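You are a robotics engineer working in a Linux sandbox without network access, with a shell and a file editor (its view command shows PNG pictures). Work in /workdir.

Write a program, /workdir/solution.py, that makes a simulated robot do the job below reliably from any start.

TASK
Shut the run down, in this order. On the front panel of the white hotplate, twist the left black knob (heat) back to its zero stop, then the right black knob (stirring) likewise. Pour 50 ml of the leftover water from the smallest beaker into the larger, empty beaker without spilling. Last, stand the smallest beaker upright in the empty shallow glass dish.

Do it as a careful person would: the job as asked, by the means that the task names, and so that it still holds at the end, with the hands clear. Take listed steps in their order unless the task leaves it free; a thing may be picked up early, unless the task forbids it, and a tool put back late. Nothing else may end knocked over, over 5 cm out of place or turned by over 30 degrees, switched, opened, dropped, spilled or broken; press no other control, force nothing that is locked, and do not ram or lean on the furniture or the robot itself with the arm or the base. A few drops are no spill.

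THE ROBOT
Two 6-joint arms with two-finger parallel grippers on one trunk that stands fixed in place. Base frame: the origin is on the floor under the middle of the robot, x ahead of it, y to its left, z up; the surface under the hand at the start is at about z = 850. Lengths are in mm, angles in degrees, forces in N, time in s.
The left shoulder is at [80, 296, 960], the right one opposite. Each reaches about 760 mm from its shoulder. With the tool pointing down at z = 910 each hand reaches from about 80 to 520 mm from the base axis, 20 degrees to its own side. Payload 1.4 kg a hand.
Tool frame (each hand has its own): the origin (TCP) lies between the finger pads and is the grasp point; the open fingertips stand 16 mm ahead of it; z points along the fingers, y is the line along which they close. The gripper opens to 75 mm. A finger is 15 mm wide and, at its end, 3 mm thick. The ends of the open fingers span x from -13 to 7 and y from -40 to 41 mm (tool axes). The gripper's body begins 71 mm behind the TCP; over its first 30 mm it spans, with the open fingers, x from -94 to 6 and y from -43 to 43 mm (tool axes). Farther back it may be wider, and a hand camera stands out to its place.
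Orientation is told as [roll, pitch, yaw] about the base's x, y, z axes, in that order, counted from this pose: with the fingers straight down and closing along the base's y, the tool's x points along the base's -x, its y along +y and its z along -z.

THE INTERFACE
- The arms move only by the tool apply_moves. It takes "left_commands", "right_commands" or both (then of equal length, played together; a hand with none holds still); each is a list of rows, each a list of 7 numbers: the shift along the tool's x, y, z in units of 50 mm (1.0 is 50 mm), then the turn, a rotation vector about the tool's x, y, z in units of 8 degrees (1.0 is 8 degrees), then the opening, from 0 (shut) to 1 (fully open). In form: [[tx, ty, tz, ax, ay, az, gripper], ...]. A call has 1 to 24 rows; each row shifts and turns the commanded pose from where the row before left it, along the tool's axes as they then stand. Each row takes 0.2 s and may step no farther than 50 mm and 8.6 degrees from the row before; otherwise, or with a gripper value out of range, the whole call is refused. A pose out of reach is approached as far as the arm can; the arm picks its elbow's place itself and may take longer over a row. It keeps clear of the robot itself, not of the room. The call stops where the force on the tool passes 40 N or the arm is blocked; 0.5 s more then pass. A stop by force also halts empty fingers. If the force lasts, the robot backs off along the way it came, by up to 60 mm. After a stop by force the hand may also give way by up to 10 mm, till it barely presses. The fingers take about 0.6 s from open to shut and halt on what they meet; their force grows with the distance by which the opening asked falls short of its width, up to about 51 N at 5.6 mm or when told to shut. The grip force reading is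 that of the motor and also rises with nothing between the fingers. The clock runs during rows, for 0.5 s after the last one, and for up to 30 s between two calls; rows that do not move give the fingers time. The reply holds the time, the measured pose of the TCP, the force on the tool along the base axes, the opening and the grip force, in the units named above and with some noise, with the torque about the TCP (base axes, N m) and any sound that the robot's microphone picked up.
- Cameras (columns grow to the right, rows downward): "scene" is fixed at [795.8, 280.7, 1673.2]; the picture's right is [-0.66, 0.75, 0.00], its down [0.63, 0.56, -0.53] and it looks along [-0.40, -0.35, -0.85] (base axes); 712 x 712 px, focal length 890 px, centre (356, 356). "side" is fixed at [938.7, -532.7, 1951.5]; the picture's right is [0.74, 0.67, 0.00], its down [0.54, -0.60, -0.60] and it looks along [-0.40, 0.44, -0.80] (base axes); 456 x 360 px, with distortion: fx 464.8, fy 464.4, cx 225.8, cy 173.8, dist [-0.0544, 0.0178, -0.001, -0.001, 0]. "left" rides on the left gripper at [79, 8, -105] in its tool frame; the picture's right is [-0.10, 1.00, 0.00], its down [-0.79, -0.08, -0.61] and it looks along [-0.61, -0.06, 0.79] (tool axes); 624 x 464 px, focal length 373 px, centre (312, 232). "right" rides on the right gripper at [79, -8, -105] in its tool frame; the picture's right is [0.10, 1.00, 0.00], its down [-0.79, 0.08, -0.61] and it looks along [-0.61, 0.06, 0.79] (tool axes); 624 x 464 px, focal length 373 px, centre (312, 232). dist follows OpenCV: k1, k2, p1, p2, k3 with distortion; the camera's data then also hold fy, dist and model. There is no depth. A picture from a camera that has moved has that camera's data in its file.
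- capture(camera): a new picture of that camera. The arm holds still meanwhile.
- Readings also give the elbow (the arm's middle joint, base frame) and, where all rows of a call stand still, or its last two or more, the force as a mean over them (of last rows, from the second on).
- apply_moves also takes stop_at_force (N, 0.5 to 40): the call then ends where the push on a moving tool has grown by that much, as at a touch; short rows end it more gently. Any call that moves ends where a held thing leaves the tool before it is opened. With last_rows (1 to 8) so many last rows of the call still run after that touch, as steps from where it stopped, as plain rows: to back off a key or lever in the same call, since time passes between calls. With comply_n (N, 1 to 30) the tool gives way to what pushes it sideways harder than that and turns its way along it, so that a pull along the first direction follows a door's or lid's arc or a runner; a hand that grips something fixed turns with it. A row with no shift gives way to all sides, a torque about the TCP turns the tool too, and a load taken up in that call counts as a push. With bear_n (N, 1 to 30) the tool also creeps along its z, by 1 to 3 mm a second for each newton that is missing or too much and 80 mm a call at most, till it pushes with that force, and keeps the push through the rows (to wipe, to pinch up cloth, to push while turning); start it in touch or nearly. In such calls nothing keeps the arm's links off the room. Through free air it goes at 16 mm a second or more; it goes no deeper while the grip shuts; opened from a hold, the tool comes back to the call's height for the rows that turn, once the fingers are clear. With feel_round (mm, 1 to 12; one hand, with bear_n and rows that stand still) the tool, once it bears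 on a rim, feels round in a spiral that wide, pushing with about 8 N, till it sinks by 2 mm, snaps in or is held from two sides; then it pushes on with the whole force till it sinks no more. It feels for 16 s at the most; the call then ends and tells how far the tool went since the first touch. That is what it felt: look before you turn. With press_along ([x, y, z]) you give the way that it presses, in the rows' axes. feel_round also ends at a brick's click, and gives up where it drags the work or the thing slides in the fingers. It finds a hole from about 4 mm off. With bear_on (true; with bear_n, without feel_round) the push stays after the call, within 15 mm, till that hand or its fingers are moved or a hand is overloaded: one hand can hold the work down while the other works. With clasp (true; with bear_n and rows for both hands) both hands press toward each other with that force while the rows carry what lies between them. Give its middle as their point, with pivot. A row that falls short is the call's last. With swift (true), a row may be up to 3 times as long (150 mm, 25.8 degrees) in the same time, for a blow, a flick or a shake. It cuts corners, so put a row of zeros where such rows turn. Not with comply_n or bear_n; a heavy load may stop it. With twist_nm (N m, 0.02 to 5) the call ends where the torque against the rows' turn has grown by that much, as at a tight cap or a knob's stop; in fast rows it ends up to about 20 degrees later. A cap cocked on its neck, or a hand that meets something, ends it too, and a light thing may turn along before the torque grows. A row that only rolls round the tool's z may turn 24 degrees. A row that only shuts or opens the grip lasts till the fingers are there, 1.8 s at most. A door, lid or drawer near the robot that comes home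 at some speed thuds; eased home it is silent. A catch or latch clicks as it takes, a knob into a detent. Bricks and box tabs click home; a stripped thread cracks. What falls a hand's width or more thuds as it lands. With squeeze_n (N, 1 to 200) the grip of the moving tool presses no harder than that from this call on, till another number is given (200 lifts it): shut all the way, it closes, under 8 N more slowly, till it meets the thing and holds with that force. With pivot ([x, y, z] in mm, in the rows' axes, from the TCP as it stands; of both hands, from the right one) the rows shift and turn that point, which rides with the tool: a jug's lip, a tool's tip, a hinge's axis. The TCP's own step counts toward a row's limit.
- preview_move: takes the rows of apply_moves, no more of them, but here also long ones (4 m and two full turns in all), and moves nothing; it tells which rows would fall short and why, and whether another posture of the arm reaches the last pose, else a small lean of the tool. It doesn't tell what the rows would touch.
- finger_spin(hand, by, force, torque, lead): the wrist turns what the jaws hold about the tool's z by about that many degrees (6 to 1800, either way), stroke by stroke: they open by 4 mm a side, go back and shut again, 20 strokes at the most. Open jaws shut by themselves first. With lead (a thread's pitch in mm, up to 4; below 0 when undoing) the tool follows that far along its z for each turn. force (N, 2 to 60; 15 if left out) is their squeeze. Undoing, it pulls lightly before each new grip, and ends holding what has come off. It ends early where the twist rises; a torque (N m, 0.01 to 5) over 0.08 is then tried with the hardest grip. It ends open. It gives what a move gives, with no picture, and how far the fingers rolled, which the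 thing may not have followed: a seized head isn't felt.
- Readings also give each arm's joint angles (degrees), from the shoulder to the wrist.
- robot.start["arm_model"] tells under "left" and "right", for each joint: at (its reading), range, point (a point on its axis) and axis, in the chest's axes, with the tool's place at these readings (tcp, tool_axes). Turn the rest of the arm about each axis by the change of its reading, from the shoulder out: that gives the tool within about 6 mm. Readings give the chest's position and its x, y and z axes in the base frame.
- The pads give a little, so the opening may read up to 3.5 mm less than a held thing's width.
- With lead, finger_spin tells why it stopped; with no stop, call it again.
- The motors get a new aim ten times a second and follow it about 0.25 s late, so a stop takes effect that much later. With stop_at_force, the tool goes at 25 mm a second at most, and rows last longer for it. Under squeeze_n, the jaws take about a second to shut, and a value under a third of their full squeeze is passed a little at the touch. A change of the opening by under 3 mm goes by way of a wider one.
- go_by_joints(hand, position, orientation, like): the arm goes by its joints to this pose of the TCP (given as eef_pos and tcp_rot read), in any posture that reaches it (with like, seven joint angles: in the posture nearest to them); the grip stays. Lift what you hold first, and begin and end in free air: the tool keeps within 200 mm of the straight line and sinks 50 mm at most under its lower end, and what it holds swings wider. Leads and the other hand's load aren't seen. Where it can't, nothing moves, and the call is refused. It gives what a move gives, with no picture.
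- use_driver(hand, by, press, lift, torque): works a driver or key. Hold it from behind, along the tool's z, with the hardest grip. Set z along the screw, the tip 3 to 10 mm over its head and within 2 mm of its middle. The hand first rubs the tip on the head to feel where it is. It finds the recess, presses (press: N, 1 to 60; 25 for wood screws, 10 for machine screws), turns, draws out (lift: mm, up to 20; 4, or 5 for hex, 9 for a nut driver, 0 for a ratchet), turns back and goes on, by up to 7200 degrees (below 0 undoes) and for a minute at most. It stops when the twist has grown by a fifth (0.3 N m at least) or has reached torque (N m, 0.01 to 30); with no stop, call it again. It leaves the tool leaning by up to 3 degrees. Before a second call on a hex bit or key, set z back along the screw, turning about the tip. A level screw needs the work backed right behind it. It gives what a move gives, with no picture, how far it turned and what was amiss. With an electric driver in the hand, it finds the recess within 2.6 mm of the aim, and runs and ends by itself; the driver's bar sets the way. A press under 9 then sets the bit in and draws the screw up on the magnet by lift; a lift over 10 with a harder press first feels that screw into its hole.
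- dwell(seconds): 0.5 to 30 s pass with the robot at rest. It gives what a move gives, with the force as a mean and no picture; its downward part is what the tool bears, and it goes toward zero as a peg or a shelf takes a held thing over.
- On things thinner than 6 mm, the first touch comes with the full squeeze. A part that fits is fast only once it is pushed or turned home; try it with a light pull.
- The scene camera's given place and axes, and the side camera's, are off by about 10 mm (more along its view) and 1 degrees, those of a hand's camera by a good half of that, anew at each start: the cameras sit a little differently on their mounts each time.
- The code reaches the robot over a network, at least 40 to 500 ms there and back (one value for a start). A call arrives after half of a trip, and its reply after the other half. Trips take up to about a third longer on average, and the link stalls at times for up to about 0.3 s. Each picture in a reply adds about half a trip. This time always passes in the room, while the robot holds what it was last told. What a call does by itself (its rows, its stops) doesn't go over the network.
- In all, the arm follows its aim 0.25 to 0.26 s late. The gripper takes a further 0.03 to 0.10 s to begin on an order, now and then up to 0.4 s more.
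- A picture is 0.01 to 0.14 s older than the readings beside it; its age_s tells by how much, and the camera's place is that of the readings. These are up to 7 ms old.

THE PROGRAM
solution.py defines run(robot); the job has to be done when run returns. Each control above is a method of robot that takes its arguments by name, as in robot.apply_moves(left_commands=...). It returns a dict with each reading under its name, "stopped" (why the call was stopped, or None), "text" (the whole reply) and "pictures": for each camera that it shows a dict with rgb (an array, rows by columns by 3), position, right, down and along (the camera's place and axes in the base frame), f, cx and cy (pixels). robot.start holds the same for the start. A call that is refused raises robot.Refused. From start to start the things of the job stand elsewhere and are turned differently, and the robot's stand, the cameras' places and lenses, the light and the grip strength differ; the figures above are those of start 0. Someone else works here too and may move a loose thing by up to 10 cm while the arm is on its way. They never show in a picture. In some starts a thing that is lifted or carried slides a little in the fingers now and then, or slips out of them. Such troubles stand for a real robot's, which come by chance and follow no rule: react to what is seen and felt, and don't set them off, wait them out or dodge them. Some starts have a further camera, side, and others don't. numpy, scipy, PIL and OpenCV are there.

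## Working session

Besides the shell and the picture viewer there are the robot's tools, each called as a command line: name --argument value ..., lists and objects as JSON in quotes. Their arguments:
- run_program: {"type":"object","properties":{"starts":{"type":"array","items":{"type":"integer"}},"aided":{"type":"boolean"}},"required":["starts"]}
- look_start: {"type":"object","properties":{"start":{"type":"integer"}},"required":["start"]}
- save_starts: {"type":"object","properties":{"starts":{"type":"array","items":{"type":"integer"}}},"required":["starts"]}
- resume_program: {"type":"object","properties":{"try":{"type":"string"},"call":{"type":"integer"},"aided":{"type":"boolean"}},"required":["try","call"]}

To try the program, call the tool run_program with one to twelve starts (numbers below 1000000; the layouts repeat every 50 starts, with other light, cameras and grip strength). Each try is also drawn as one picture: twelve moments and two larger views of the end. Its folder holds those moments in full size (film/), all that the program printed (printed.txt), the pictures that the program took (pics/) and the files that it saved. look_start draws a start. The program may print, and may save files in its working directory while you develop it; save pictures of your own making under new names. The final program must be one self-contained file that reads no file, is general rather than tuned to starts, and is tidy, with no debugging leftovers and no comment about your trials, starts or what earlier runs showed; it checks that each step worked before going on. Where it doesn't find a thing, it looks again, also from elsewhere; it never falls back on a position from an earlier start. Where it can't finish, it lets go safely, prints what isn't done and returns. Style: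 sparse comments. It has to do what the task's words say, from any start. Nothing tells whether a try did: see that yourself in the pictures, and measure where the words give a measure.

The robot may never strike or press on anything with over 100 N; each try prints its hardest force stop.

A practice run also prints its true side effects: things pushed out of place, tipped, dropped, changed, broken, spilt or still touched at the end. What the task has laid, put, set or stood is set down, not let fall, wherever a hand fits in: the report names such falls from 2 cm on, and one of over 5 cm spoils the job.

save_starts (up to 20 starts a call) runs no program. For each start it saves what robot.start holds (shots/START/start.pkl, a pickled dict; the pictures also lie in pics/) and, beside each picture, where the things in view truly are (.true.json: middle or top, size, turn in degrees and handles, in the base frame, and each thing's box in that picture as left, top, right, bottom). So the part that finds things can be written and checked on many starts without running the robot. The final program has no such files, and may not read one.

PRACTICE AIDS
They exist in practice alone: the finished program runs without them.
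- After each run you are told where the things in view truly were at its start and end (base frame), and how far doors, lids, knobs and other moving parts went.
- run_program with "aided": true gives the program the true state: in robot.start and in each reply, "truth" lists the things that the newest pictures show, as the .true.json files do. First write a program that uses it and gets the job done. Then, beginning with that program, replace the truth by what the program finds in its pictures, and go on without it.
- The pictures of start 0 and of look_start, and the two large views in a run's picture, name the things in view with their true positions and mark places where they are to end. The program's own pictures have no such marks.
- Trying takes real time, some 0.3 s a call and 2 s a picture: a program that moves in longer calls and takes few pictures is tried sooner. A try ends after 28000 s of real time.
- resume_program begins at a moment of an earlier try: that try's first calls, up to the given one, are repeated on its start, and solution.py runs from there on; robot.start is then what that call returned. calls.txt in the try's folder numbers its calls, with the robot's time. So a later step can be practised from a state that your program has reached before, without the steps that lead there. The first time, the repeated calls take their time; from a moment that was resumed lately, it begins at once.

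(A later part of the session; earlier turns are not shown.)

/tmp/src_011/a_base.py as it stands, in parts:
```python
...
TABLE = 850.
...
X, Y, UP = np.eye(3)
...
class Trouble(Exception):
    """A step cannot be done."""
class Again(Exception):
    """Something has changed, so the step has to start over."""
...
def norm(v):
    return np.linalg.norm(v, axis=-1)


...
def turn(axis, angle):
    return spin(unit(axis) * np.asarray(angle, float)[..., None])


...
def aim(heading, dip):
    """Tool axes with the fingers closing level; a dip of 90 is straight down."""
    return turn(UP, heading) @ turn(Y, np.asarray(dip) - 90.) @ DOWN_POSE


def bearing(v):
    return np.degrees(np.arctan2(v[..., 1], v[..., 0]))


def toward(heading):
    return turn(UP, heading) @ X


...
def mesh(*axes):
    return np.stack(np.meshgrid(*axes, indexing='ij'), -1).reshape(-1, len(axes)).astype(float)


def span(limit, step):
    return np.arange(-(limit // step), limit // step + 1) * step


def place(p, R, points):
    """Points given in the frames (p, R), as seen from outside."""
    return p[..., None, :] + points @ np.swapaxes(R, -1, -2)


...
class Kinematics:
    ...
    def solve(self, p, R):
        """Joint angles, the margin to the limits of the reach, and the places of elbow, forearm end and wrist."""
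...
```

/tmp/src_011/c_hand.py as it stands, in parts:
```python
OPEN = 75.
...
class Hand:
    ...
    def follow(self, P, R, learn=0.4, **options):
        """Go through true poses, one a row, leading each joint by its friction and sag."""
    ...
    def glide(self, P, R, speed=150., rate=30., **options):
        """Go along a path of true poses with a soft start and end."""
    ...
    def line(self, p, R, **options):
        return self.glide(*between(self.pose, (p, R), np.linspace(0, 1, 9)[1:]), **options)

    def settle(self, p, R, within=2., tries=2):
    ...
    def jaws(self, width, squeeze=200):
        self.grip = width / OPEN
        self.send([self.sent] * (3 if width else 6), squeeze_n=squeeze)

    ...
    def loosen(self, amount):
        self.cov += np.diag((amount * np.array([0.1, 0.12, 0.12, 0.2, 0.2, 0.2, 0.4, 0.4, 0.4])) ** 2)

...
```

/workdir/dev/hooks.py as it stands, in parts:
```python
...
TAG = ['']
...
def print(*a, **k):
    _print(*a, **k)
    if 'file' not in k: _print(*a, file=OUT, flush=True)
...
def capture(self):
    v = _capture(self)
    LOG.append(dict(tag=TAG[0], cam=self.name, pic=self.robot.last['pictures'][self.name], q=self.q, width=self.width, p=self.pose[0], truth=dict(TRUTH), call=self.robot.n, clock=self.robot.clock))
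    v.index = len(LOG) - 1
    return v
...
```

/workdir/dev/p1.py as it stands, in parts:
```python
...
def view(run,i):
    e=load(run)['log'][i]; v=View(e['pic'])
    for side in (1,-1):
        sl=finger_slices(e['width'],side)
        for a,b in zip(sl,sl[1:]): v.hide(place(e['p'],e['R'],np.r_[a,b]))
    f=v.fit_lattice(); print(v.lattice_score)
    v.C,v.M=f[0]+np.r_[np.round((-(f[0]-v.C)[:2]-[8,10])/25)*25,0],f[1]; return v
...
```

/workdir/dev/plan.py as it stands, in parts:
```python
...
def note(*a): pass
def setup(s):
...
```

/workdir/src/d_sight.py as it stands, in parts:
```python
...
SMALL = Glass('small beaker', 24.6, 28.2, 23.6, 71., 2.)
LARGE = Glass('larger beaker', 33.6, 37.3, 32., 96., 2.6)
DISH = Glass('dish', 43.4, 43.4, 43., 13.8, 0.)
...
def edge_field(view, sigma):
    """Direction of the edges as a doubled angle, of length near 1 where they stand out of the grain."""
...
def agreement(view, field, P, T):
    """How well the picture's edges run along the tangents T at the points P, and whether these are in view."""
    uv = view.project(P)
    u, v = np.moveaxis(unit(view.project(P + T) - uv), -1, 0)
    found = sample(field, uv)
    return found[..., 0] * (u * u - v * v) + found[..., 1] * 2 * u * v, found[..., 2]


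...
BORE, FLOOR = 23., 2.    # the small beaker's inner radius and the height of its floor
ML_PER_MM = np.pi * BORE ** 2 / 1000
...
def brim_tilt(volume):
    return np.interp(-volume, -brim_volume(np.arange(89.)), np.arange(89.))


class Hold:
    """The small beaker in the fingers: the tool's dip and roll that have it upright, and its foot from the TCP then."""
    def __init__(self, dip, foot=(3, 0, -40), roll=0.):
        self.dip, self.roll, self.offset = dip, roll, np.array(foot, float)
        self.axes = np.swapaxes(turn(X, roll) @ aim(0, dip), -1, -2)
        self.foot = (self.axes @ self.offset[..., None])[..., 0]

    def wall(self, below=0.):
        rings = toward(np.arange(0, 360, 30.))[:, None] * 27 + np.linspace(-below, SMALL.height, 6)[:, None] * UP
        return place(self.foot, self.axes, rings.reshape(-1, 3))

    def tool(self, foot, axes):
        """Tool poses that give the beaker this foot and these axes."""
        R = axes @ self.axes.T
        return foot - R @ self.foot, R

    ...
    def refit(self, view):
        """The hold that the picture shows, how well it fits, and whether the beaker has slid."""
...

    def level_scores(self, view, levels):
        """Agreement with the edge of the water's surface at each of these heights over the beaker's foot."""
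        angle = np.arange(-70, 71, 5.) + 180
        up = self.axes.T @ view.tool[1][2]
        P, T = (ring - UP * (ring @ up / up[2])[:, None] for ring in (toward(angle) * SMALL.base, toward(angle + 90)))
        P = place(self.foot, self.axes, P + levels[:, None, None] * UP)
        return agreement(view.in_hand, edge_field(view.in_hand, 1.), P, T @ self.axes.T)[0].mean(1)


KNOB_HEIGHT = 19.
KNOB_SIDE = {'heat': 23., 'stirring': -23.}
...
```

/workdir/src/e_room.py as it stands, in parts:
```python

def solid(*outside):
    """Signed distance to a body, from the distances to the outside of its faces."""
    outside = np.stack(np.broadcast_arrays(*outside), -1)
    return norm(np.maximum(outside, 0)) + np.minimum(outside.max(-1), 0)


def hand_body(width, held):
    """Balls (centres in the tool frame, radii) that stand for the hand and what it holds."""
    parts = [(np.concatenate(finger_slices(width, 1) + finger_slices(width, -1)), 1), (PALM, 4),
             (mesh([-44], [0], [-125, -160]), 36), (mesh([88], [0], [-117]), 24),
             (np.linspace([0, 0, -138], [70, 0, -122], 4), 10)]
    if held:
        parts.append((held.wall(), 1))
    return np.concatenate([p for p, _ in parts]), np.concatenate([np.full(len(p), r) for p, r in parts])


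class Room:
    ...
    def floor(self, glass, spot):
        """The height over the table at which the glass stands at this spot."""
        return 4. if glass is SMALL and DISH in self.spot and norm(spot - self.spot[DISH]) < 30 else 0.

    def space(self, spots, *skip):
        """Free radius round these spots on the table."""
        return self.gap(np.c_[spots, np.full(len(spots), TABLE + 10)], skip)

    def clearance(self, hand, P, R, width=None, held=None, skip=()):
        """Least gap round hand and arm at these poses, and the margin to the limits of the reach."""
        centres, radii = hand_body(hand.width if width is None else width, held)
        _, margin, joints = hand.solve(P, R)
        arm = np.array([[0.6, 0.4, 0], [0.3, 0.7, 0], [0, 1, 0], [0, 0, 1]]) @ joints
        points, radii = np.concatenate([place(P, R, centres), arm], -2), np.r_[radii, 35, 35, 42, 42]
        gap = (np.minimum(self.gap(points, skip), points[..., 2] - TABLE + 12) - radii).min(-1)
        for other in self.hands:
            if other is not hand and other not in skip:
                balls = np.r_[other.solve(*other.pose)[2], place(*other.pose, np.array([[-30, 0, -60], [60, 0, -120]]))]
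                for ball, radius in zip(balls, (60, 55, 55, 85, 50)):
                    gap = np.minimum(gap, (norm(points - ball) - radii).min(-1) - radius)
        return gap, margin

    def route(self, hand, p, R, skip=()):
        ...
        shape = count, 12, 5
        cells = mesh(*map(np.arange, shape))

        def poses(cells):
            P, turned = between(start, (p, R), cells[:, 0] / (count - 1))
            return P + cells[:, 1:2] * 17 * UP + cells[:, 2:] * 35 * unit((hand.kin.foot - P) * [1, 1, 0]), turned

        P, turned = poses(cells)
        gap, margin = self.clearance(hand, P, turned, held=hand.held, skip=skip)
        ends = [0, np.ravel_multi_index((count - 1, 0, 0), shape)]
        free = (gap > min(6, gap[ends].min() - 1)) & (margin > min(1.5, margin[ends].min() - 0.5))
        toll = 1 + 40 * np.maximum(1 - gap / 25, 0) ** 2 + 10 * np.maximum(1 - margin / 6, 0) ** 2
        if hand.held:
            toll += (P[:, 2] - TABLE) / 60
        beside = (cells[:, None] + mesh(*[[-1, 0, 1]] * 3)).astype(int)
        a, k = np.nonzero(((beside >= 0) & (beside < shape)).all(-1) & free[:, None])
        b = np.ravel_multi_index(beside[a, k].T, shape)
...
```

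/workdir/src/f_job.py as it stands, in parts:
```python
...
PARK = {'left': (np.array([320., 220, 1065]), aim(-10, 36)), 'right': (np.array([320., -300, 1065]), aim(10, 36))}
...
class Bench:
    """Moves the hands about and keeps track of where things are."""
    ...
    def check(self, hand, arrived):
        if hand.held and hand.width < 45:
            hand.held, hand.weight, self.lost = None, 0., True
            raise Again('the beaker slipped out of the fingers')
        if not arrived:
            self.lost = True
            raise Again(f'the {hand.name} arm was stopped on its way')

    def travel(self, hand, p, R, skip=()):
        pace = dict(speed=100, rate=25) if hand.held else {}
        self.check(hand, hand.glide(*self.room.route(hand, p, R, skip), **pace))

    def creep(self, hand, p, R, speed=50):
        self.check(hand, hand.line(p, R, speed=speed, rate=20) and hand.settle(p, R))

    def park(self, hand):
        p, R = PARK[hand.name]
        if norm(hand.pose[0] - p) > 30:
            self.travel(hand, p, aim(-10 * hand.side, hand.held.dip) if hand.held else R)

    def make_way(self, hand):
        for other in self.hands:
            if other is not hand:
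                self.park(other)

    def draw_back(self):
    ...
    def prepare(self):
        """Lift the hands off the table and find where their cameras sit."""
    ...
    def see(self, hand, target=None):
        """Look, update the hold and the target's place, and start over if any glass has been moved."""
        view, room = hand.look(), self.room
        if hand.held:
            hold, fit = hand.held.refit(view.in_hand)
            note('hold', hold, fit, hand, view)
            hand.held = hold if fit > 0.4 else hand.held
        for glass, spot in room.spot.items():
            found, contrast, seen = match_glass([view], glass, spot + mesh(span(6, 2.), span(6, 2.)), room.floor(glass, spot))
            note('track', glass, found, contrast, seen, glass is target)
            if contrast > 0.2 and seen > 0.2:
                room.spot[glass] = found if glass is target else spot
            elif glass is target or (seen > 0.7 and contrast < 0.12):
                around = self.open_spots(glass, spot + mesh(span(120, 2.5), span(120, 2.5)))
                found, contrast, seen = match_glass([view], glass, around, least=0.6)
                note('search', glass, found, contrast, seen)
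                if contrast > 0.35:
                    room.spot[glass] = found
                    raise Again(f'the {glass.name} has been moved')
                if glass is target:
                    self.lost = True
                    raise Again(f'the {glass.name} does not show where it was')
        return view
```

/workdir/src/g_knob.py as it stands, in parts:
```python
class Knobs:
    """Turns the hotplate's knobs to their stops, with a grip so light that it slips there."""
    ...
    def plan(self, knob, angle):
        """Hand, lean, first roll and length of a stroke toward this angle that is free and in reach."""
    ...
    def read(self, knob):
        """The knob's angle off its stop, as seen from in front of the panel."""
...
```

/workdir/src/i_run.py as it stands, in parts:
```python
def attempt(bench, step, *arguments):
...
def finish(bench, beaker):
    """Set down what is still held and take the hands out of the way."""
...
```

View /workdir/dev/v.png

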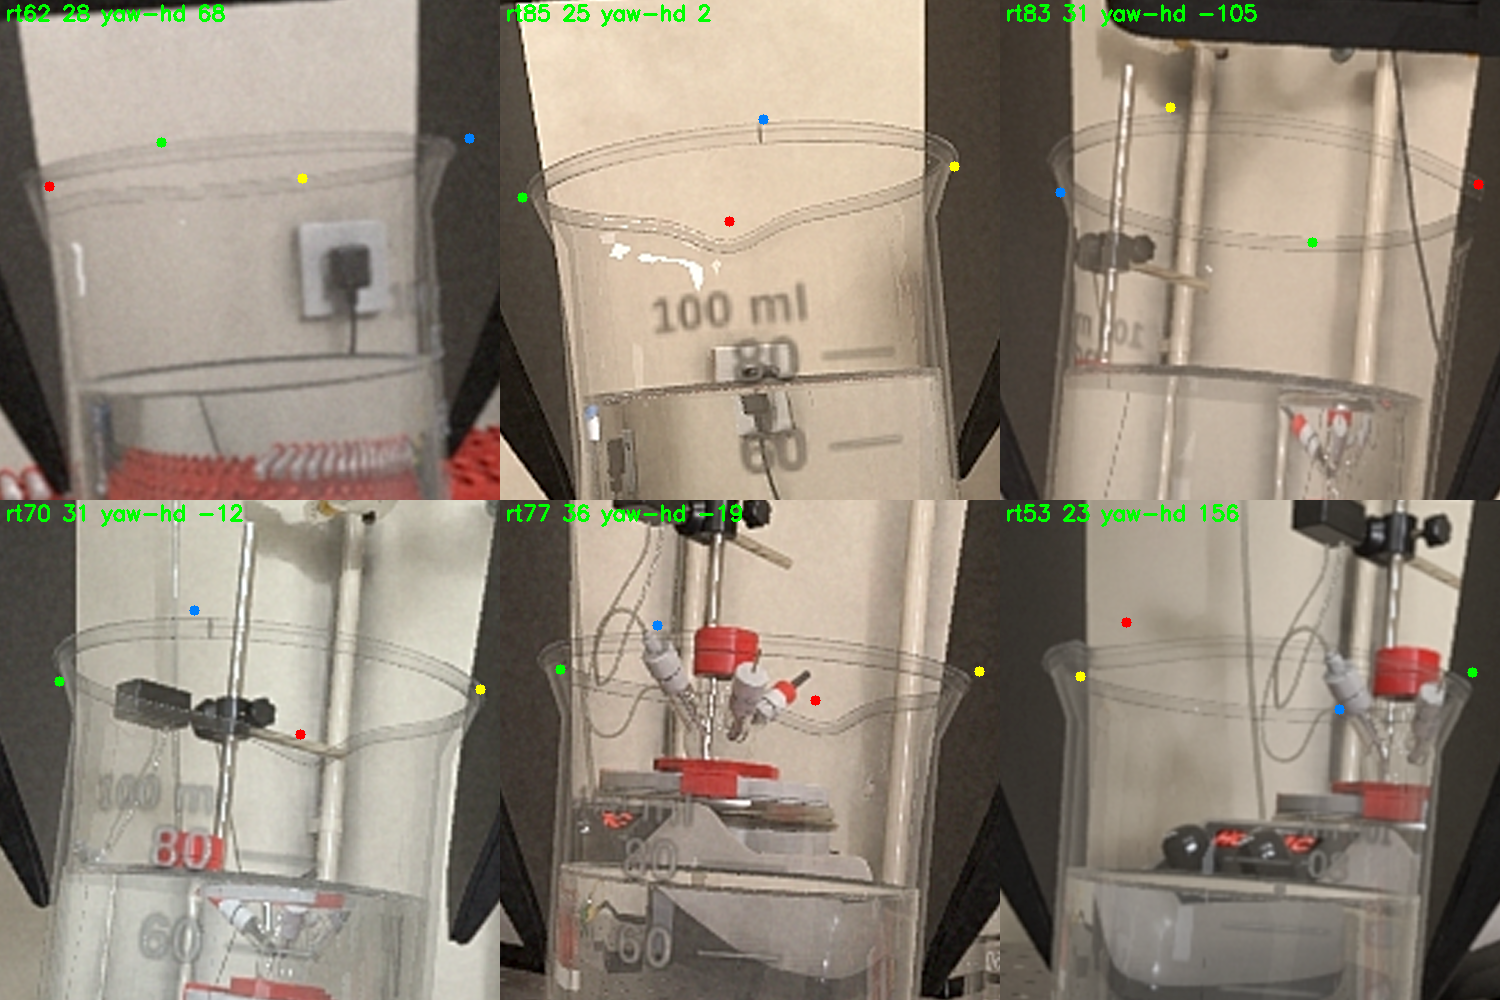

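```bash
cd /workdir && python - <<'EOF'
s=open('src/d_sight.py').read()
old=s[s.index('    def level_scores'):s.index('KNOB_HEIGHT = 19.')]
new='''    def level_scores(self, view, levels):
        """Agreement with the near and far edge of the water's surface at each of these heights over the foot."""
        angle = np.r_[span(70, 5.), span(70, 5.) + 180]
        up = self.axes.T @ view.tool[1][2]
        P, T = (ring - UP * (ring @ up / up[2])[:, None] for ring in (toward(angle) * SMALL.base, toward(angle + 90)))
        P = place(self.foot, self.axes, P + levels[:, None, None] * UP)
        return agreement(view.in_hand, edge_field(view.in_hand, 1.), P, T @ self.axes.T)[0].mean(1)


'''
s=s.replace(old,new)
s=s.replace('''        self.foot = (self.axes @ self.offset[..., None])[..., 0]

''','''        self.foot = (self.axes @ self.offset[..., None])[..., 0]
        self.by_rim = self.offset[..., 2] < -52

''')
open('src/d_sight.py','w').write(s)

s=open('src/e_room.py').read()
s=s.replace("def hand_body(width, held):","def hand_body(width, held, slack):")
s=s.replace("parts.append((held.wall(), 1))","parts.append((held.wall(0 if held.by_rim else slack), 1))")
s=s.replace("def clearance(self, hand, P, R, width=None, held=None, skip=()):","def clearance(self, hand, P, R, width=None, held=None, skip=(), slack=0.):")
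s=s.replace("hand_body(hand.width if width is None else width, held)","hand_body(hand.width if width is None else width, held, slack)")
s=s.replace("self.clearance(hand, P, turned, held=hand.held, skip=skip)","self.clearance(hand, P, turned, held=hand.held, skip=skip, slack=20)")
s=s.replace('that stand for the hand and what it holds."""','that stand for the hand, and for what it holds with slack to slide down."""')
open('src/e_room.py','w').write(s)

s=open('src/f_job.py').read()
old=s[s.index("            hold, fit = hand.held.refit(view.in_hand)"):s.index("        for glass, spot in room.spot.items():\n            found")]
new='''            hold, fit, slid = hand.held.refit(view.in_hand)
            note('hold', hold, fit, hand, view)
            hand.held = hold if fit > 0.25 else hand.held
            if slid:
                raise Again('the beaker has slid in the fingers')
'''
s=s.replace(old,new)
s=s.replace('''            self.travel(hand, p, aim(-10 * hand.side, hand.held.dip) if hand.held else R)''','''            self.travel(hand, p, turn(UP, -10 * hand.side) @ hand.held.axes.T if hand.held else R)''')
open('src/f_job.py','w').write(s)
EOF
cat > src/h_beaker.py <<'EOF'


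POUR = 50.
CARRY = 40.    # height of the beaker's foot when it is carried
HOLDS = (Hold(41), 0), (Hold(36), 1), (Hold(47), 3), (Hold(55), 8)    # with their drawbacks
STATIONS = (80, 60), (55, 0), (0, 0)    # back and up from the grasp


def best(options):
    return max(options, key=lambda option: option[0])


class Beaker:
    """Picks up the small beaker, pours from it and sets it down."""

    def __init__(self, bench):
        self.bench, self.room, self.hands = bench, bench.room, bench.hands
        self.at_first = self.water = None

    @staticmethod
    def stand_pose(hold, spot, heading, back=0., up=0.):
        return hold.tool(np.r_[spot, TABLE + up] - toward(heading) * back, turn(UP, heading))

    def merit(self, hand, P, R, width, held, skip):
        gap, margin = self.room.clearance(hand, P, R, width, held, skip)
        tight = np.maximum(8 - gap, 0) + 2 * np.maximum(4 - margin, 0)
        return np.where((gap > 3) & (margin > 1), np.minimum(gap, 30) + 2 * np.minimum(margin, 12) - 8 * tight, -np.inf)

    def plan_stand(self, hand, hold, spot, skip=(SMALL,)):
        """Merit and heading of the best way to take or leave the beaker at this spot."""
        turns = span(75, 5.)
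        headings = bearing(spot - hand.kin.foot[:2]) + turns
        merit = np.min([self.merit(hand, *self.stand_pose(hold, spot, headings, *station), OPEN, None, skip)
                        for station in STATIONS + ((0, CARRY),)], 0) - 0.12 * abs(turns)
        return merit.max(), headings[np.argmax(merit)]

    def plan_dish(self, hand, hold):
        return self.plan_stand(hand, hold, self.room.spot[DISH], (SMALL, DISH))

    def pour_poses(self, hold, heading, way, tilts):
        """Poses that tilt the beaker toward heading + way, with its lip over the larger one before the water comes."""
        early, over = max(brim_tilt(self.at_first or 75) - 10, 5), 12 + (abs(way) - 45) / 5
        tilt, late = np.radians(tilts), np.radians(np.maximum(tilts, early))
        lift = np.minimum(33 / np.tan(late) + over / np.sin(late), SMALL.height * np.cos(late) + over + 2)
        gap = np.interp(tilts, [0, early], [22, over])
        short = np.where(tilts < early, np.maximum(38 + gap / np.cos(tilt) - lift * np.tan(tilt), 5), 5)
        out = toward(heading + way)
        lip = np.r_[self.room.spot[LARGE], TABLE + LARGE.height] - out * short[..., None] + UP * lift[..., None]
        tipped = turn(np.cross(UP, out), tilts)
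        return hold.tool(lip - tipped @ (out * 27 + UP * SMALL.height), tipped @ turn(UP, heading))

    def plan_pour(self, hand, hold):
        """Merit, heading and way of the best pour."""
        tilts = np.linspace(0, brim_tilt(max((self.at_first or 70) - POUR, 0)) + 4, 7)
        options = [(-np.inf, None, None)]
        for way in () if hold.by_rim else np.outer(np.arange(45, 90, 10), (1, -1)).flat:
            for off in span(70, 10.):
                heading = bearing(self.room.spot[LARGE] - hand.kin.foot[:2]) + off
                poses = self.pour_poses(hold, heading, way, tilts)
                if self.room.clearance(hand, *poses, 54, None, [SMALL])[0].min() > 6:
                    merit = self.merit(hand, *poses, 54, hold, [SMALL, LARGE]).min()
                    options.append((merit - 0.1 * abs(off + way / 2) - 0.4 * (abs(way) - 45), heading, way))
        return best(options)

    def holder(self):
        return next((hand for hand in self.hands if hand.held), None)

    def fetch(self, use, *later):
        """Get the beaker into a hand that can put it to this use, by way of the other hand if need be."""
        for _ in range(4):
            holder = self.holder()
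            if holder:
                self.bench.make_way(holder)
                if use(holder, holder.held)[0] > -np.inf:
                    return holder
            else:
                for hand in self.hands:
                    self.bench.park(hand)
            grips = [(use(hand, hold)[0] - drawback, hand, hold) for hand in self.hands for hold, drawback in HOLDS]
            merit, *taker = best(grips)
            note('taker', merit, *taker)
            if merit == -np.inf:
                break
            if holder:
                self.put_aside(holder, *taker)
                continue
            options = []
            for worth, hand, hold in grips:
                ease, heading = self.plan_stand(hand, hold, self.room.spot[SMALL])
                worth = max(worth, merit - 70) + sum(0.6 * max(step(hand, hold)[0], 10) for step in later)
                options.append((ease + worth, hand, hold, heading))
            merit, *grasp = best(options)
            note('pick', merit, *grasp)
            if merit == -np.inf:
                break
            self.pick(*grasp)
        raise Trouble('the small beaker cannot be taken to where it is needed')

    def put_aside(self, hand, taker, hold):
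        """Stand the beaker on a free place from which the taker can get it with this hold."""
        self.bench.make_way(hand)
        spots = mesh(np.arange(340, 620, 25.), span(350, 25.))
        options = [(-np.inf, None, None)]
        for spot, room in zip(spots, self.room.space(spots, SMALL) - 27):
            if room > 15:
                merit, heading = self.plan_stand(hand, hand.held, spot)
                merit = min(merit, self.plan_stand(taker, hold, spot, (SMALL, hand))[0])
                options.append((merit + 0.3 * min(room, 60) - norm(spot - hand.pose[0][:2]) / 25, spot, heading))
        merit, spot, heading = best(options)
        note('relay', merit, spot, heading)
        if merit == -np.inf:
            raise Trouble('there is no free place for the small beaker')
        self.bench.travel(hand, *self.stand_pose(hand.held, spot, heading, 0, CARRY))
        self.bench.see(hand)
        self.set_down(hand, spot, heading)

    def pick(self, hand, hold, heading):
        bench, room = self.bench, self.room
        bench.make_way(hand)
        for back, up in STATIONS:
            pose = self.stand_pose(hold, room.spot[SMALL], heading, back, up)
            (bench.travel if up else bench.creep)(hand, *pose)
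            bench.see(hand, SMALL)
        pose = self.stand_pose(hold, room.spot[SMALL], heading)
        bench.check(hand, hand.settle(*pose, within=4, tries=1))
        hand.jaws(0, 48)
        note('closed', hand.width)
        if not 47 < hand.width < 58:
            hand.jaws(OPEN)
            bench.lost = True
            raise Again('the fingers missed the beaker')
        spot = room.spot.pop(SMALL)
        p, R = hand.pose
        ahead = np.clip((spot - p[:2]) @ toward(heading)[:2], *(hold.offset[0] + np.array([-4, 4])))
        hand.held, hand.weight = Hold(np.degrees(np.arcsin(-R[2, 2])), (ahead, 0, TABLE - p[2])), 1.3
        hand.loosen(3)
        bench.check(hand, hand.line(p + UP * CARRY, R, speed=40))
        bench.see(hand)

    def set_down(self, hand, spot, heading):
        bench = self.bench
        bench.creep(hand, *self.stand_pose(hand.held, spot, heading, 0, CARRY))
        p, R = self.stand_pose(hand.held, spot, heading, 0, self.room.floor(SMALL, spot))
        for depth in (2, 7, 12):
            bench.check(hand, hand.line(p - depth * UP, R, speed=20, learn=0))
            note('down', hand.pose[0] - p, hand.force)
            if hand.pose[0][2] < p[2] + 1.5:
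                break
        hand.held, hand.weight = None, 0.
        self.room.spot[SMALL] = spot
        if depth > 2:
            hand.follow(*(part[None] for part in hand.pose), learn=0)
        hand.jaws(OPEN)
        hand.loosen(3)
        p, R = hand.pose
        for back, up in ((55, 20), STATIONS[0]):
            bench.check(hand, hand.line(p - toward(heading) * back + UP * up, R, speed=60))
        bench.see(hand, SMALL)

    def gauge(self, views, low, high):
        """The water in the held beaker, known to lie between low and high."""
        levels = np.arange(low, high, 0.25) / ML_PER_MM + FLOOR
        score = np.mean([hold.level_scores(view, levels) for view, hold in views], 0)
        note('level', levels, score)
        return (levels[np.argmax(score)] - FLOOR) * ML_PER_MM if score.max() > 0.3 else None

    def pour(self):
        bench = self.bench
        hand = self.fetch(self.plan_pour, self.plan_dish)
        _, heading, way = self.plan_pour(hand, hand.held)
        note('pour', hand, heading, way)
        views = []
        for back, up in ((70, 25), (0, 0)):
            p, R = (a[0] for a in self.pour_poses(hand.held, heading, way, np.zeros(1)))
            bench.travel(hand, p - toward(heading) * back + UP * up, R)
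            hand.robot.dwell(seconds=1.5)
            views.append((bench.see(hand, LARGE), hand.held))
        if not self.at_first:
            self.at_first = self.water = self.gauge(views, POUR, 100)
        if not self.at_first:
            raise Again('the water level does not show')
        rest = self.at_first - POUR
        self.tip(hand, heading, way, brim_tilt(rest))
        hand.robot.dwell(seconds=3)
        self.water = self.gauge([(bench.see(hand), hand.held)], rest - 10, rest + 10) or self.water
        note('poured', self.at_first - self.water)

    def tip(self, hand, heading, way, goal):
        """Tilt to the goal and back. The beaker then holds what fits under its brim at the steepest tilt."""
        bench, early = self.bench, brim_tilt(self.water) - 10

        def tilt():
            return np.degrees(np.arccos((hand.pose[1] @ hand.held.axes)[2, 2]))

        def sweep(end, rate):
            poses = self.pour_poses(hand.held, heading, way, np.linspace(tilt(), end, 20)[1:])
            bench.check(hand, hand.glide(*poses, rate=rate))
            note('tilt', end, tilt())

        try:
            sweep(early, 15)
            bench.see(hand)
            sweep(goal - 4, 4)
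            bench.see(hand)
            sweep(goal, 2)
            hand.robot.dwell(seconds=3)
        finally:
            if hand.held:
                sweep(0, 15)

    def stand_in_dish(self):
        bench, room = self.bench, self.room
        if self.holder() or not room.floor(SMALL, room.spot[SMALL]):
            hand = self.fetch(self.plan_dish)
            heading = self.plan_dish(hand, hand.held)[1]
            for back, up in ((80, 60), (0, CARRY)):
                bench.travel(hand, *self.stand_pose(hand.held, room.spot[DISH], heading, back, up))
                bench.see(hand, DISH)
            self.set_down(hand, room.spot[DISH], heading)
        if not room.floor(SMALL, room.spot[SMALL]):
            raise Again('the small beaker is not in the dish')
EOF
cat > dev/plan4.py <<'EOF'
exec(open('dev/plan.py').read().split("if __name__")[0])
for s in map(int,sys.argv[1:]) if sys.argv[1:] else range(40):
    t=time.time(); b=setup(s); B=Beaker(b); B.at_first=B.water=68; out=[]
    for h in b.hands:
        o=[]
        for H,_ in HOLDS[:3]:
            a=B.plan_stand(h,H,b.room.spot[SMALL]); c=B.plan_pour(h,H); e=B.plan_dish(h,H)
            o.append(' '.join('%3.0f'%x[0] if x[0]>-1e9 else '  -' for x in(a,c,e))+(f'({c[2]:3.0f})' if c[2] else '     '))
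        out.append(h.name[0]+':'+' |'.join(o))
    print('%2d'%s,b.room.spot[LARGE].astype(int),*out,'%.1f'%(time.time()-t))
EOF
python dev/plan4.py
```

```text
 0 [ 529 -276] l: 48   -  54      | 48   -  50      |  -   -  54      r: 51  50  54( 45) | 48  50  50( 45) | 50  49  54( 45) 5.7
 1 [ 612 -279] l: 54   -  54      | 49   -  50      |  -   -  54      r: 54  48  54( 45) | 50  48  50( 45) | 54  44  54( 55) 6.8
 2 [ 494 -251] l: 54   -  54      | 50   -  50      | 54   -  54      r: 54  50  48( 45) | 50  51  49( 45) | 54  50   -( 45) 5.4
 3 [ 455 -207] l: 54   -  54      | 50  27  50(-85) | 54   -  54      r: 54  50 -32( 45) | 50  51  14( 45) | 54  50   -( 45) 5.6
 4 [ 501 -197] l: 49   -  54      | 47   -  50      | 51   -  54      r: 54  50  54( 45) | 50  51  50( 45) | 54  49  54( 45) 6.1
 5 [ 613 -159] l: 54   -  54      | 50   -  50      | 54   -  54      r: 54  44   -( 55) | 50  45  39( 55) | 54  39   -( 65) 6.7
 6 [ 594 -173] l: 53   -  54      | 48   -  50      | 54   -  54      r: 54  48  54( 45) | 50  49  50( 45) | 53  44  54( 55) 5.0
 7 [ 512 -248] l: 54   -  54      | 50   -  50      | 54   -  54      r: 54  50   -( 45) | 50  51  46( 45) | 54  49   -( 45) 4.5
 8 [ 613 -181] l: 53   -  54      | 50   -  50      |  -   -  54      r:  -  44   -( 55) |  -  48   -( 45) |  -  41   -( 65) 5.7
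 9 [ 513 -177] l: 51   -  54      | 47   4  50(-85) | 51   -  54      r: 34  50   -( 45) | 34  50   -( 45) | 30  49   -( 45) 4.2
10 [ 450 -207] l: 54 -30  54(-85) | 50  27  50(-85) | 54   -  54      r: 54  50   -( 45) | 50  51  40( 45) | 54  50   -( 45) 4.8
11 [ 536 -228] l: 54   -  54      | 50   -  50      | 54   -  54      r: 49  50  54( 45) | 45  50  50( 45) | 49  49  54( 45) 5.0
12 [481 -78] l: 44  44  54( 55) | 40  48  50( 45) | 51  41  54( 65) r:  -  50  43( 45) |  -  50  46( 45) |  -  49  38( 45) 5.1
13 [ 599 -244] l: 52   -  54      | 47   -  50      | 41   -  54      r: 54  48  54( 45) | 50  49  50( 45) | 54  44  54( 55) 4.9
14 [ 621 -208] l: 54   -  54      | 50   -  50      | 54   -  54      r: 54  44  54( 55) | 50  47  50(-45) | 54  41   8(-65) 4.5
15 [513 -96] l: 54  37  54( 75) | 50  42  50( 65) | 54  22  54( 85) r: 35  50  53( 45) | 40  50  49( 45) | 29  49 -12( 45) 5.4
16 [ 471 -155] l: 40  34  54(-85) | 40  40  50(-65) | 39   -  54      r: 33  50  54( 45) | 34  51  50( 45) | 33  50  54( 45) 7.1
17 [484 -94] l: 43  42  54( 65) | 43  45  50( 55) | 43  37  54( 75) r:  4  50  54( 45) |  -  50  50( 45) |-14  49  54( 45) 5.7
18 [472 -91] l: 54  44  54( 55) | 50  47  50( 45) | 54  41  54( 65) r:  -  50  54( 45) | -9  51  50( 45) |  -  49  54( 45) 5.8
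19 [ 574 -264] l: 52   -  54      | 47   -  50      | 52   -  54      r:  -  49   5( 45) | 38  50  32( 45) |  -  48   -( 45) 4.7
20 [ 599 -110] l: 52   -  54      | 47   -  50      | 53   -  54      r:  -  44  39( 55) |  -  45  49( 55) |  -  38   -( 65) 4.5
21 [ 556 -265] l: 52   -  54      | 49   -  50      | 52   -  54      r: 49  50  54( 45) | 46  50  50( 45) | 50  49  54( 45) 4.5
22 [ 524 -194] l: 45   -  54      | 48   -  50      |  -   -  54      r: 32  50  54( 45) |-11  50  50( 45) | 41  49  54( 45) 5.4
23 [ 536 -287] l: 54   -  54      | 49   -  50      | 46   -  54      r: 54  50  54( 45) | 50  50  50( 45) | 54  49  54( 45) 4.1
24 [ 584 -215] l: 54   -  54      | 50   -  50      | -2   -  54      r: 54  49  45( 45) | 50  49  50( 45) | 54  48   -( 45) 4.6
25 [ 431 -197] l: 52  20  54(-85) | 47  31  50(-85) | 53   -  54      r: 51  50  54( 45) | 47  51  50( 45) | 51  50  54( 45) 4.7
26 [586 -41] l: 53  24  54( 85) | 49  37  50( 75) | 48   -  54      r: 54  41  54( 65) | 50  44  50( 55) | 54  34  54( 85) 4.4
27 [638 -50] l: 53   -  54      | 48   -  50      | 53   -  54      r:  -  22  54( 85) |  -  36  50( 75) |  -   -  54      4.3
28 [ 513 -280] l: 54   -  54      | 50   -  50      | 54   -  54      r: 44  50  54( 45) | 47  51  50( 45) |  -  49  54( 45) 4.5
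29 [ 565 -127] l: 49   -  54      | 50 -24  50( 85) |  -   -  54      r: -9  49   -( 45) | 42  49   -( 45) |  -  48   -( 45) 5.0
30 [ 512 -187] l: 54   -  54      | 50   -  50      | 54   -  54      r: 53  50  47( 45) | 50  50  50(-45) | 53  49   -( 45) 5.9
31 [ 556 -139] l: 52   -  54      | 49 -33  50(-85) | 52   -  54      r: 54  49  54( 45) | 50  49  50( 45) | 54  48  54( 45) 6.6
32 [ 598 -247] l: 54   -  54      | 49   -  50      | 54   -  54      r: 54  48  48( 45) | 50  49  47( 45) | 34  44  36( 55) 6.6
33 [ 556 -144] l: 54   -  54      | 50   -  50      | 54   -  54      r: 42  49  54( 45) | 47  49  50( 45) |  -  48  53( 45) 4.8
34 [ 489 -129] l: 36  37  54( 75) | 38  41  50( 65) | 42  15  54( 85) r: 31  50  54( 45) |  -  51  50( 45) | 38  49  54( 45) 5.9
35 [535 -99] l:-30  30  54( 85) | 33  37  50( 75) |  -   -  54      r:  -  49   -( 45) |  -  50   -( 45) |  -  48   -( 45) 5.9
36 [ 486 -186] l: 41   -  54      | 42  27  50(-85) | 47   -  54      r: 39  50  54( 45) | 39  51  50( 45) |  2  49  54( 45) 5.0
37 [ 518 -237] l: 54   -  54      | 50   -  50      | 54   -  54      r: 44  50  54( 45) | 42  51  50( 45) |  -  49  54( 45) 4.4
38 [ 585 -168] l: 53   -  54      | 48   -  50      | 54   -  54      r: 54  48  54( 45) | 50  49  50( 45) | 54  44  54( 55) 4.4
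39 [ 594 -216] l: 53   -  54      | 49   -  50      | 54   -  54      r: 54  48  54( 45) | 50  49  50( 45) | 54  44  54( 55) 5.4
```

```bash
cd /workdir && python - <<'EOF'
s=open('src/f_job.py').read()
line=[l for l in s.split('\n') if l.startswith('PARK = ')][0]
s=s.replace(line+'\n','')
open('src/f_job.py','w').write(s)
s=open('src/e_room.py').read()
s=s.replace('\n\ndef solid(','\n\n'+line+'\n\n\ndef solid(',1)
s=s.replace("held=None, skip=(), slack=0.):","held=None, skip=(), slack=0., parked=True):")
s=s.replace('''            if other is not hand and other not in skip:
                balls = np.r_[other.solve(*other.pose)[2], place(*other.pose, np.array([[-30, 0, -60], [60, 0, -120]]))]''','''            if other is not hand:
                pose = PARK[other.name] if parked else other.pose
                balls = np.r_[other.solve(*pose)[2], place(*pose, np.array([[-30, 0, -60], [60, 0, -120]]))]''')
s=s.replace("held=hand.held, skip=skip, slack=20)","held=hand.held, skip=skip, slack=20, parked=False)")
open('src/e_room.py','w').write(s)
s=open('src/h_beaker.py').read()
s=s.replace('''            if holder:
                self.bench.make_way(holder)
                if use(holder, holder.held)[0] > -np.inf:
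                    return holder
            else:
                for hand in self.hands:
                    self.bench.park(hand)
''','''            if holder and use(holder, holder.held)[0] > -np.inf:
                self.bench.make_way(holder)
                return holder
''')
s=s.replace("self.plan_stand(taker, hold, spot, (SMALL, hand))","self.plan_stand(taker, hold, spot)")
open('src/h_beaker.py','w').write(s)
EOF
cat > dev/x3.py <<'EOF'

def main(robot):
    bench = Bench(robot)
    knobs, beaker = Knobs(bench), Beaker(bench)
    bench.prepare()
    attempt(bench, beaker.pour)
    attempt(bench, beaker.stand_in_dish)
    finish(bench, beaker)
    print('water', beaker.at_first, beaker.water)
EOF
cat > dev/x6.py <<'EOF'

def tip(self, hand, heading, way, goal):
    bench = self.bench
    other = self.hands[hand is self.hands[0]]
    d = heading + way + 90 * np.sign(way)
    spot = self.room.spot[LARGE] - toward(heading + way)[:2] * 25
    best_ = None
    for dd in span(40, 10.):
        for r in (150, 175, 200):
            pose = np.r_[spot, 955] + toward(d + dd) * r, aim(d + dd + 180, 40)
            g, m = self.room.clearance(other, *pose, parked=False)
            if g > 25 and m > 3 and (best_ is None or abs(dd) + r / 5 < best_[0]): best_ = abs(dd) + r / 5, pose
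    P('side', best_)
    bench.travel(other, *best_[1])
    def tilt(): return np.degrees(np.arccos((hand.pose[1] @ hand.held.axes)[2, 2]))
    def sweep(end, rate):
        hand.glide(*self.pour_poses(hand.held, heading, way, np.linspace(tilt(), end, 20)[1:]), rate=rate)
        TAG[0] = f'{tilt():.1f} t{hand.robot.clock:.1f}'
        other.capture()
    sweep(43, 15)
    for a in (50, 54, 58, 62, 66, 70, 75):
        sweep(a, 6)
    for _ in range(2):
        hand.robot.dwell(seconds=1.5); sweep(75, 5)
    sweep(60, 15)
    sweep(0, 15)
    TAG[0] = ''
    bench.park(other)
Beaker.tip = tip
EOF
./build.sh hooks x3 x6
```

```text
(no output)
```

run_program --starts '[76]' --aided true

```text
start 76: the program ran to its end; ended at 138 s after 79 calls; force stops 0; side effects: beaker is still touched; picture: runs/013_start76/film.png
truly, at the start (base frame, mm): heat knob middle [664.0, 138.0, 922.0], turned to 90.0 degrees (shut 0.0, open 280.0); stirring speed knob middle [664.0, 92.0, 922.0], turned to 90.0 degrees (shut 0.0, open 280.0); small beaker middle [494.0, -144.0, 886.0], turned 115.0 degrees; medium beaker middle [586.0, -41.0, 898.0], turned -175.0 degrees; petri dish middle [444.0, 18.0, 857.0], turned -160.0 degrees; red crocodile clip middle [621.0, -521.0, 855.0], turned 0.0 degrees; purge tube connector middle [732.0, 115.0, 1019.0], turned -90.0 degrees; hotplate stirrer middle [758.0, 115.0, 1051.0], turned -90.0 degrees; paper strip middle [798.0, -368.0, 850.0], its own corners [[768.0, -96.0, 850.0], [769.0, -640.0, 850.0], [827.0, -640.0, 850.0], [826.0, -96.0, 850.0]], 100% lying open; purge tube middle [765.0, 162.0, 1036.0]; cell stand middle [800.0, 118.0, 953.0], turned -90.0 degrees; glass cell middle [811.0, 108.0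, 988.0], turned -90.0 degrees; cell cap middle [798.0, 115.0, 1024.0], turned -90.0 degrees
truly, at the end (base frame, mm): heat knob middle [664.0, 138.0, 922.0], turned to 90.0 degrees (shut 0.0, open 280.0); stirring speed knob middle [664.0, 92.0, 922.0], turned to 90.0 degrees (shut 0.0, open 280.0); small beaker middle [429.0, -221.0, 1133.0], turned 123.0 degrees; medium beaker middle [586.0, -41.0, 898.0], turned -175.0 degrees; petri dish middle [444.0, 18.0, 857.0], turned -160.0 degrees; purge tube connector middle [732.0, 115.0, 1019.0], turned -90.0 degrees; hotplate stirrer middle [758.0, 115.0, 1051.0], turned -90.0 degrees; cell stand middle [800.0, 118.0, 953.0], turned -90.0 degrees; glass cell middle [811.0, 108.0, 988.0], turned -90.0 degrees; cell cap middle [798.0, 115.0, 1024.0], turned -90.0 degrees; purge tube middle [765.0, 162.0, 1036.0]
truly, parts that move: heat knob turns from 0 (shut) to 280 (open) degrees: 90 at the start, 90 to 90 on the way, 90 at the end; stirring speed knob turns from 0 (shut) to 280 (open) degrees: 90 at the start, 90 to 90 on the way, 90 at the end; clamp thumb screw turns from 0 (shut) to 180 (open) degrees: 0 at the start, 0 to 0 on the way, 0 at the end
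 2. ]
Starting the step over: the right arm was stopped on its way.
  STOP left 71 None ['left hand out of reach, approached as far as the arm can: row 2 (row 2: the arm would meet the other arm; short by 8.0 mm and 0.0 degrees)'] [442.8 -95.8 955.9] [-0.9  1.9 -0.7]
  STOP right 72 None ['right hand out of reach, approached as far as the arm can: row 2 (row 2: the arm would meet the other arm; short by 12.0 mm and 1.0 degrees)'] [ 479.1 -190.4 1135.3] [4.6 3.2 1.3]
Starting the step over: the right arm was stopped on its way.
  STOP left 73 None ['left hand out of reach, approached as far as the arm can: row 2 (row 2: the arm would meet the other arm; short by 8.0 mm and 0.0 degrees)'] [443.2 -97.  956.2] [-1.7  0.6  0.7]
  STOP right 74 None ['right hand out of reach, approached as far as the arm can: row 2 (row 2: the arm would meet the other arm; short by 8.0 mm and 1.0 degrees)'] [ 468.5 -197.4 1141.7] [7.4 1.  4.9]
Starting the step over: the right arm was stopped on its way.
  STOP left 75 None ['left hand out of reach, approached as far as the arm can: row 2 (row 2: the arm would meet the other arm; short by 7.0 mm and 0.0 degrees)'] [446.  -94.2 956.2] [-1.2  0.7  0.5]
  STOP right 76 None ['right hand out of reach, approached as far as the arm can: row 3 (row 3: the arm would meet the other arm; short by 17.0 mm and 2.0 degrees)'] [ 453.3 -209.9 1141.2] [ 1.   1.1 -0.2]
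Starting the step over: the right arm was stopped on its way.
  STOP left 77 None ['left hand out of reach, approached as far as the arm can: row 2 (row 2: the arm would meet the other arm; short by 8.0 mm and 0.0 degrees)'] [446.1 -94.  956. ] [-0.8  0.3  0.6]
  STOP right 78 None ['right hand out of reach, approached as far as the arm can: row 3 (row 3: the arm would meet the other arm; short by 16.0 mm and 2.0 degrees)'] [ 435.6 -221.7 1137.3] [3.2 1.4 2.5]
Starting the step over: the right arm was stopped on its way.
  STOP left 79 None ['left hand out of reach, approached as far as the arm can: row 2 (row 2: the arm would meet the other arm; short by 7.0 mm and 0.0 degrees)'] [446.2 -93.9 955.9] [-0.9  1.   0.8]
Traceback (most recent call last):
  File "solution.py", line 1364, in run
    try: main(robot)
         ~~~~^^^^^^^
  File "solution.py", line 1373, in main
    attempt(bench, beaker.pour)
    ~~~~~~~^^^^^^^^^^^^^^^^^^^^
  File "solution.py", line 1247, in attempt
    raise Trouble('it had to start over too often')
<run_path>.Trouble: it had to start over too often
```

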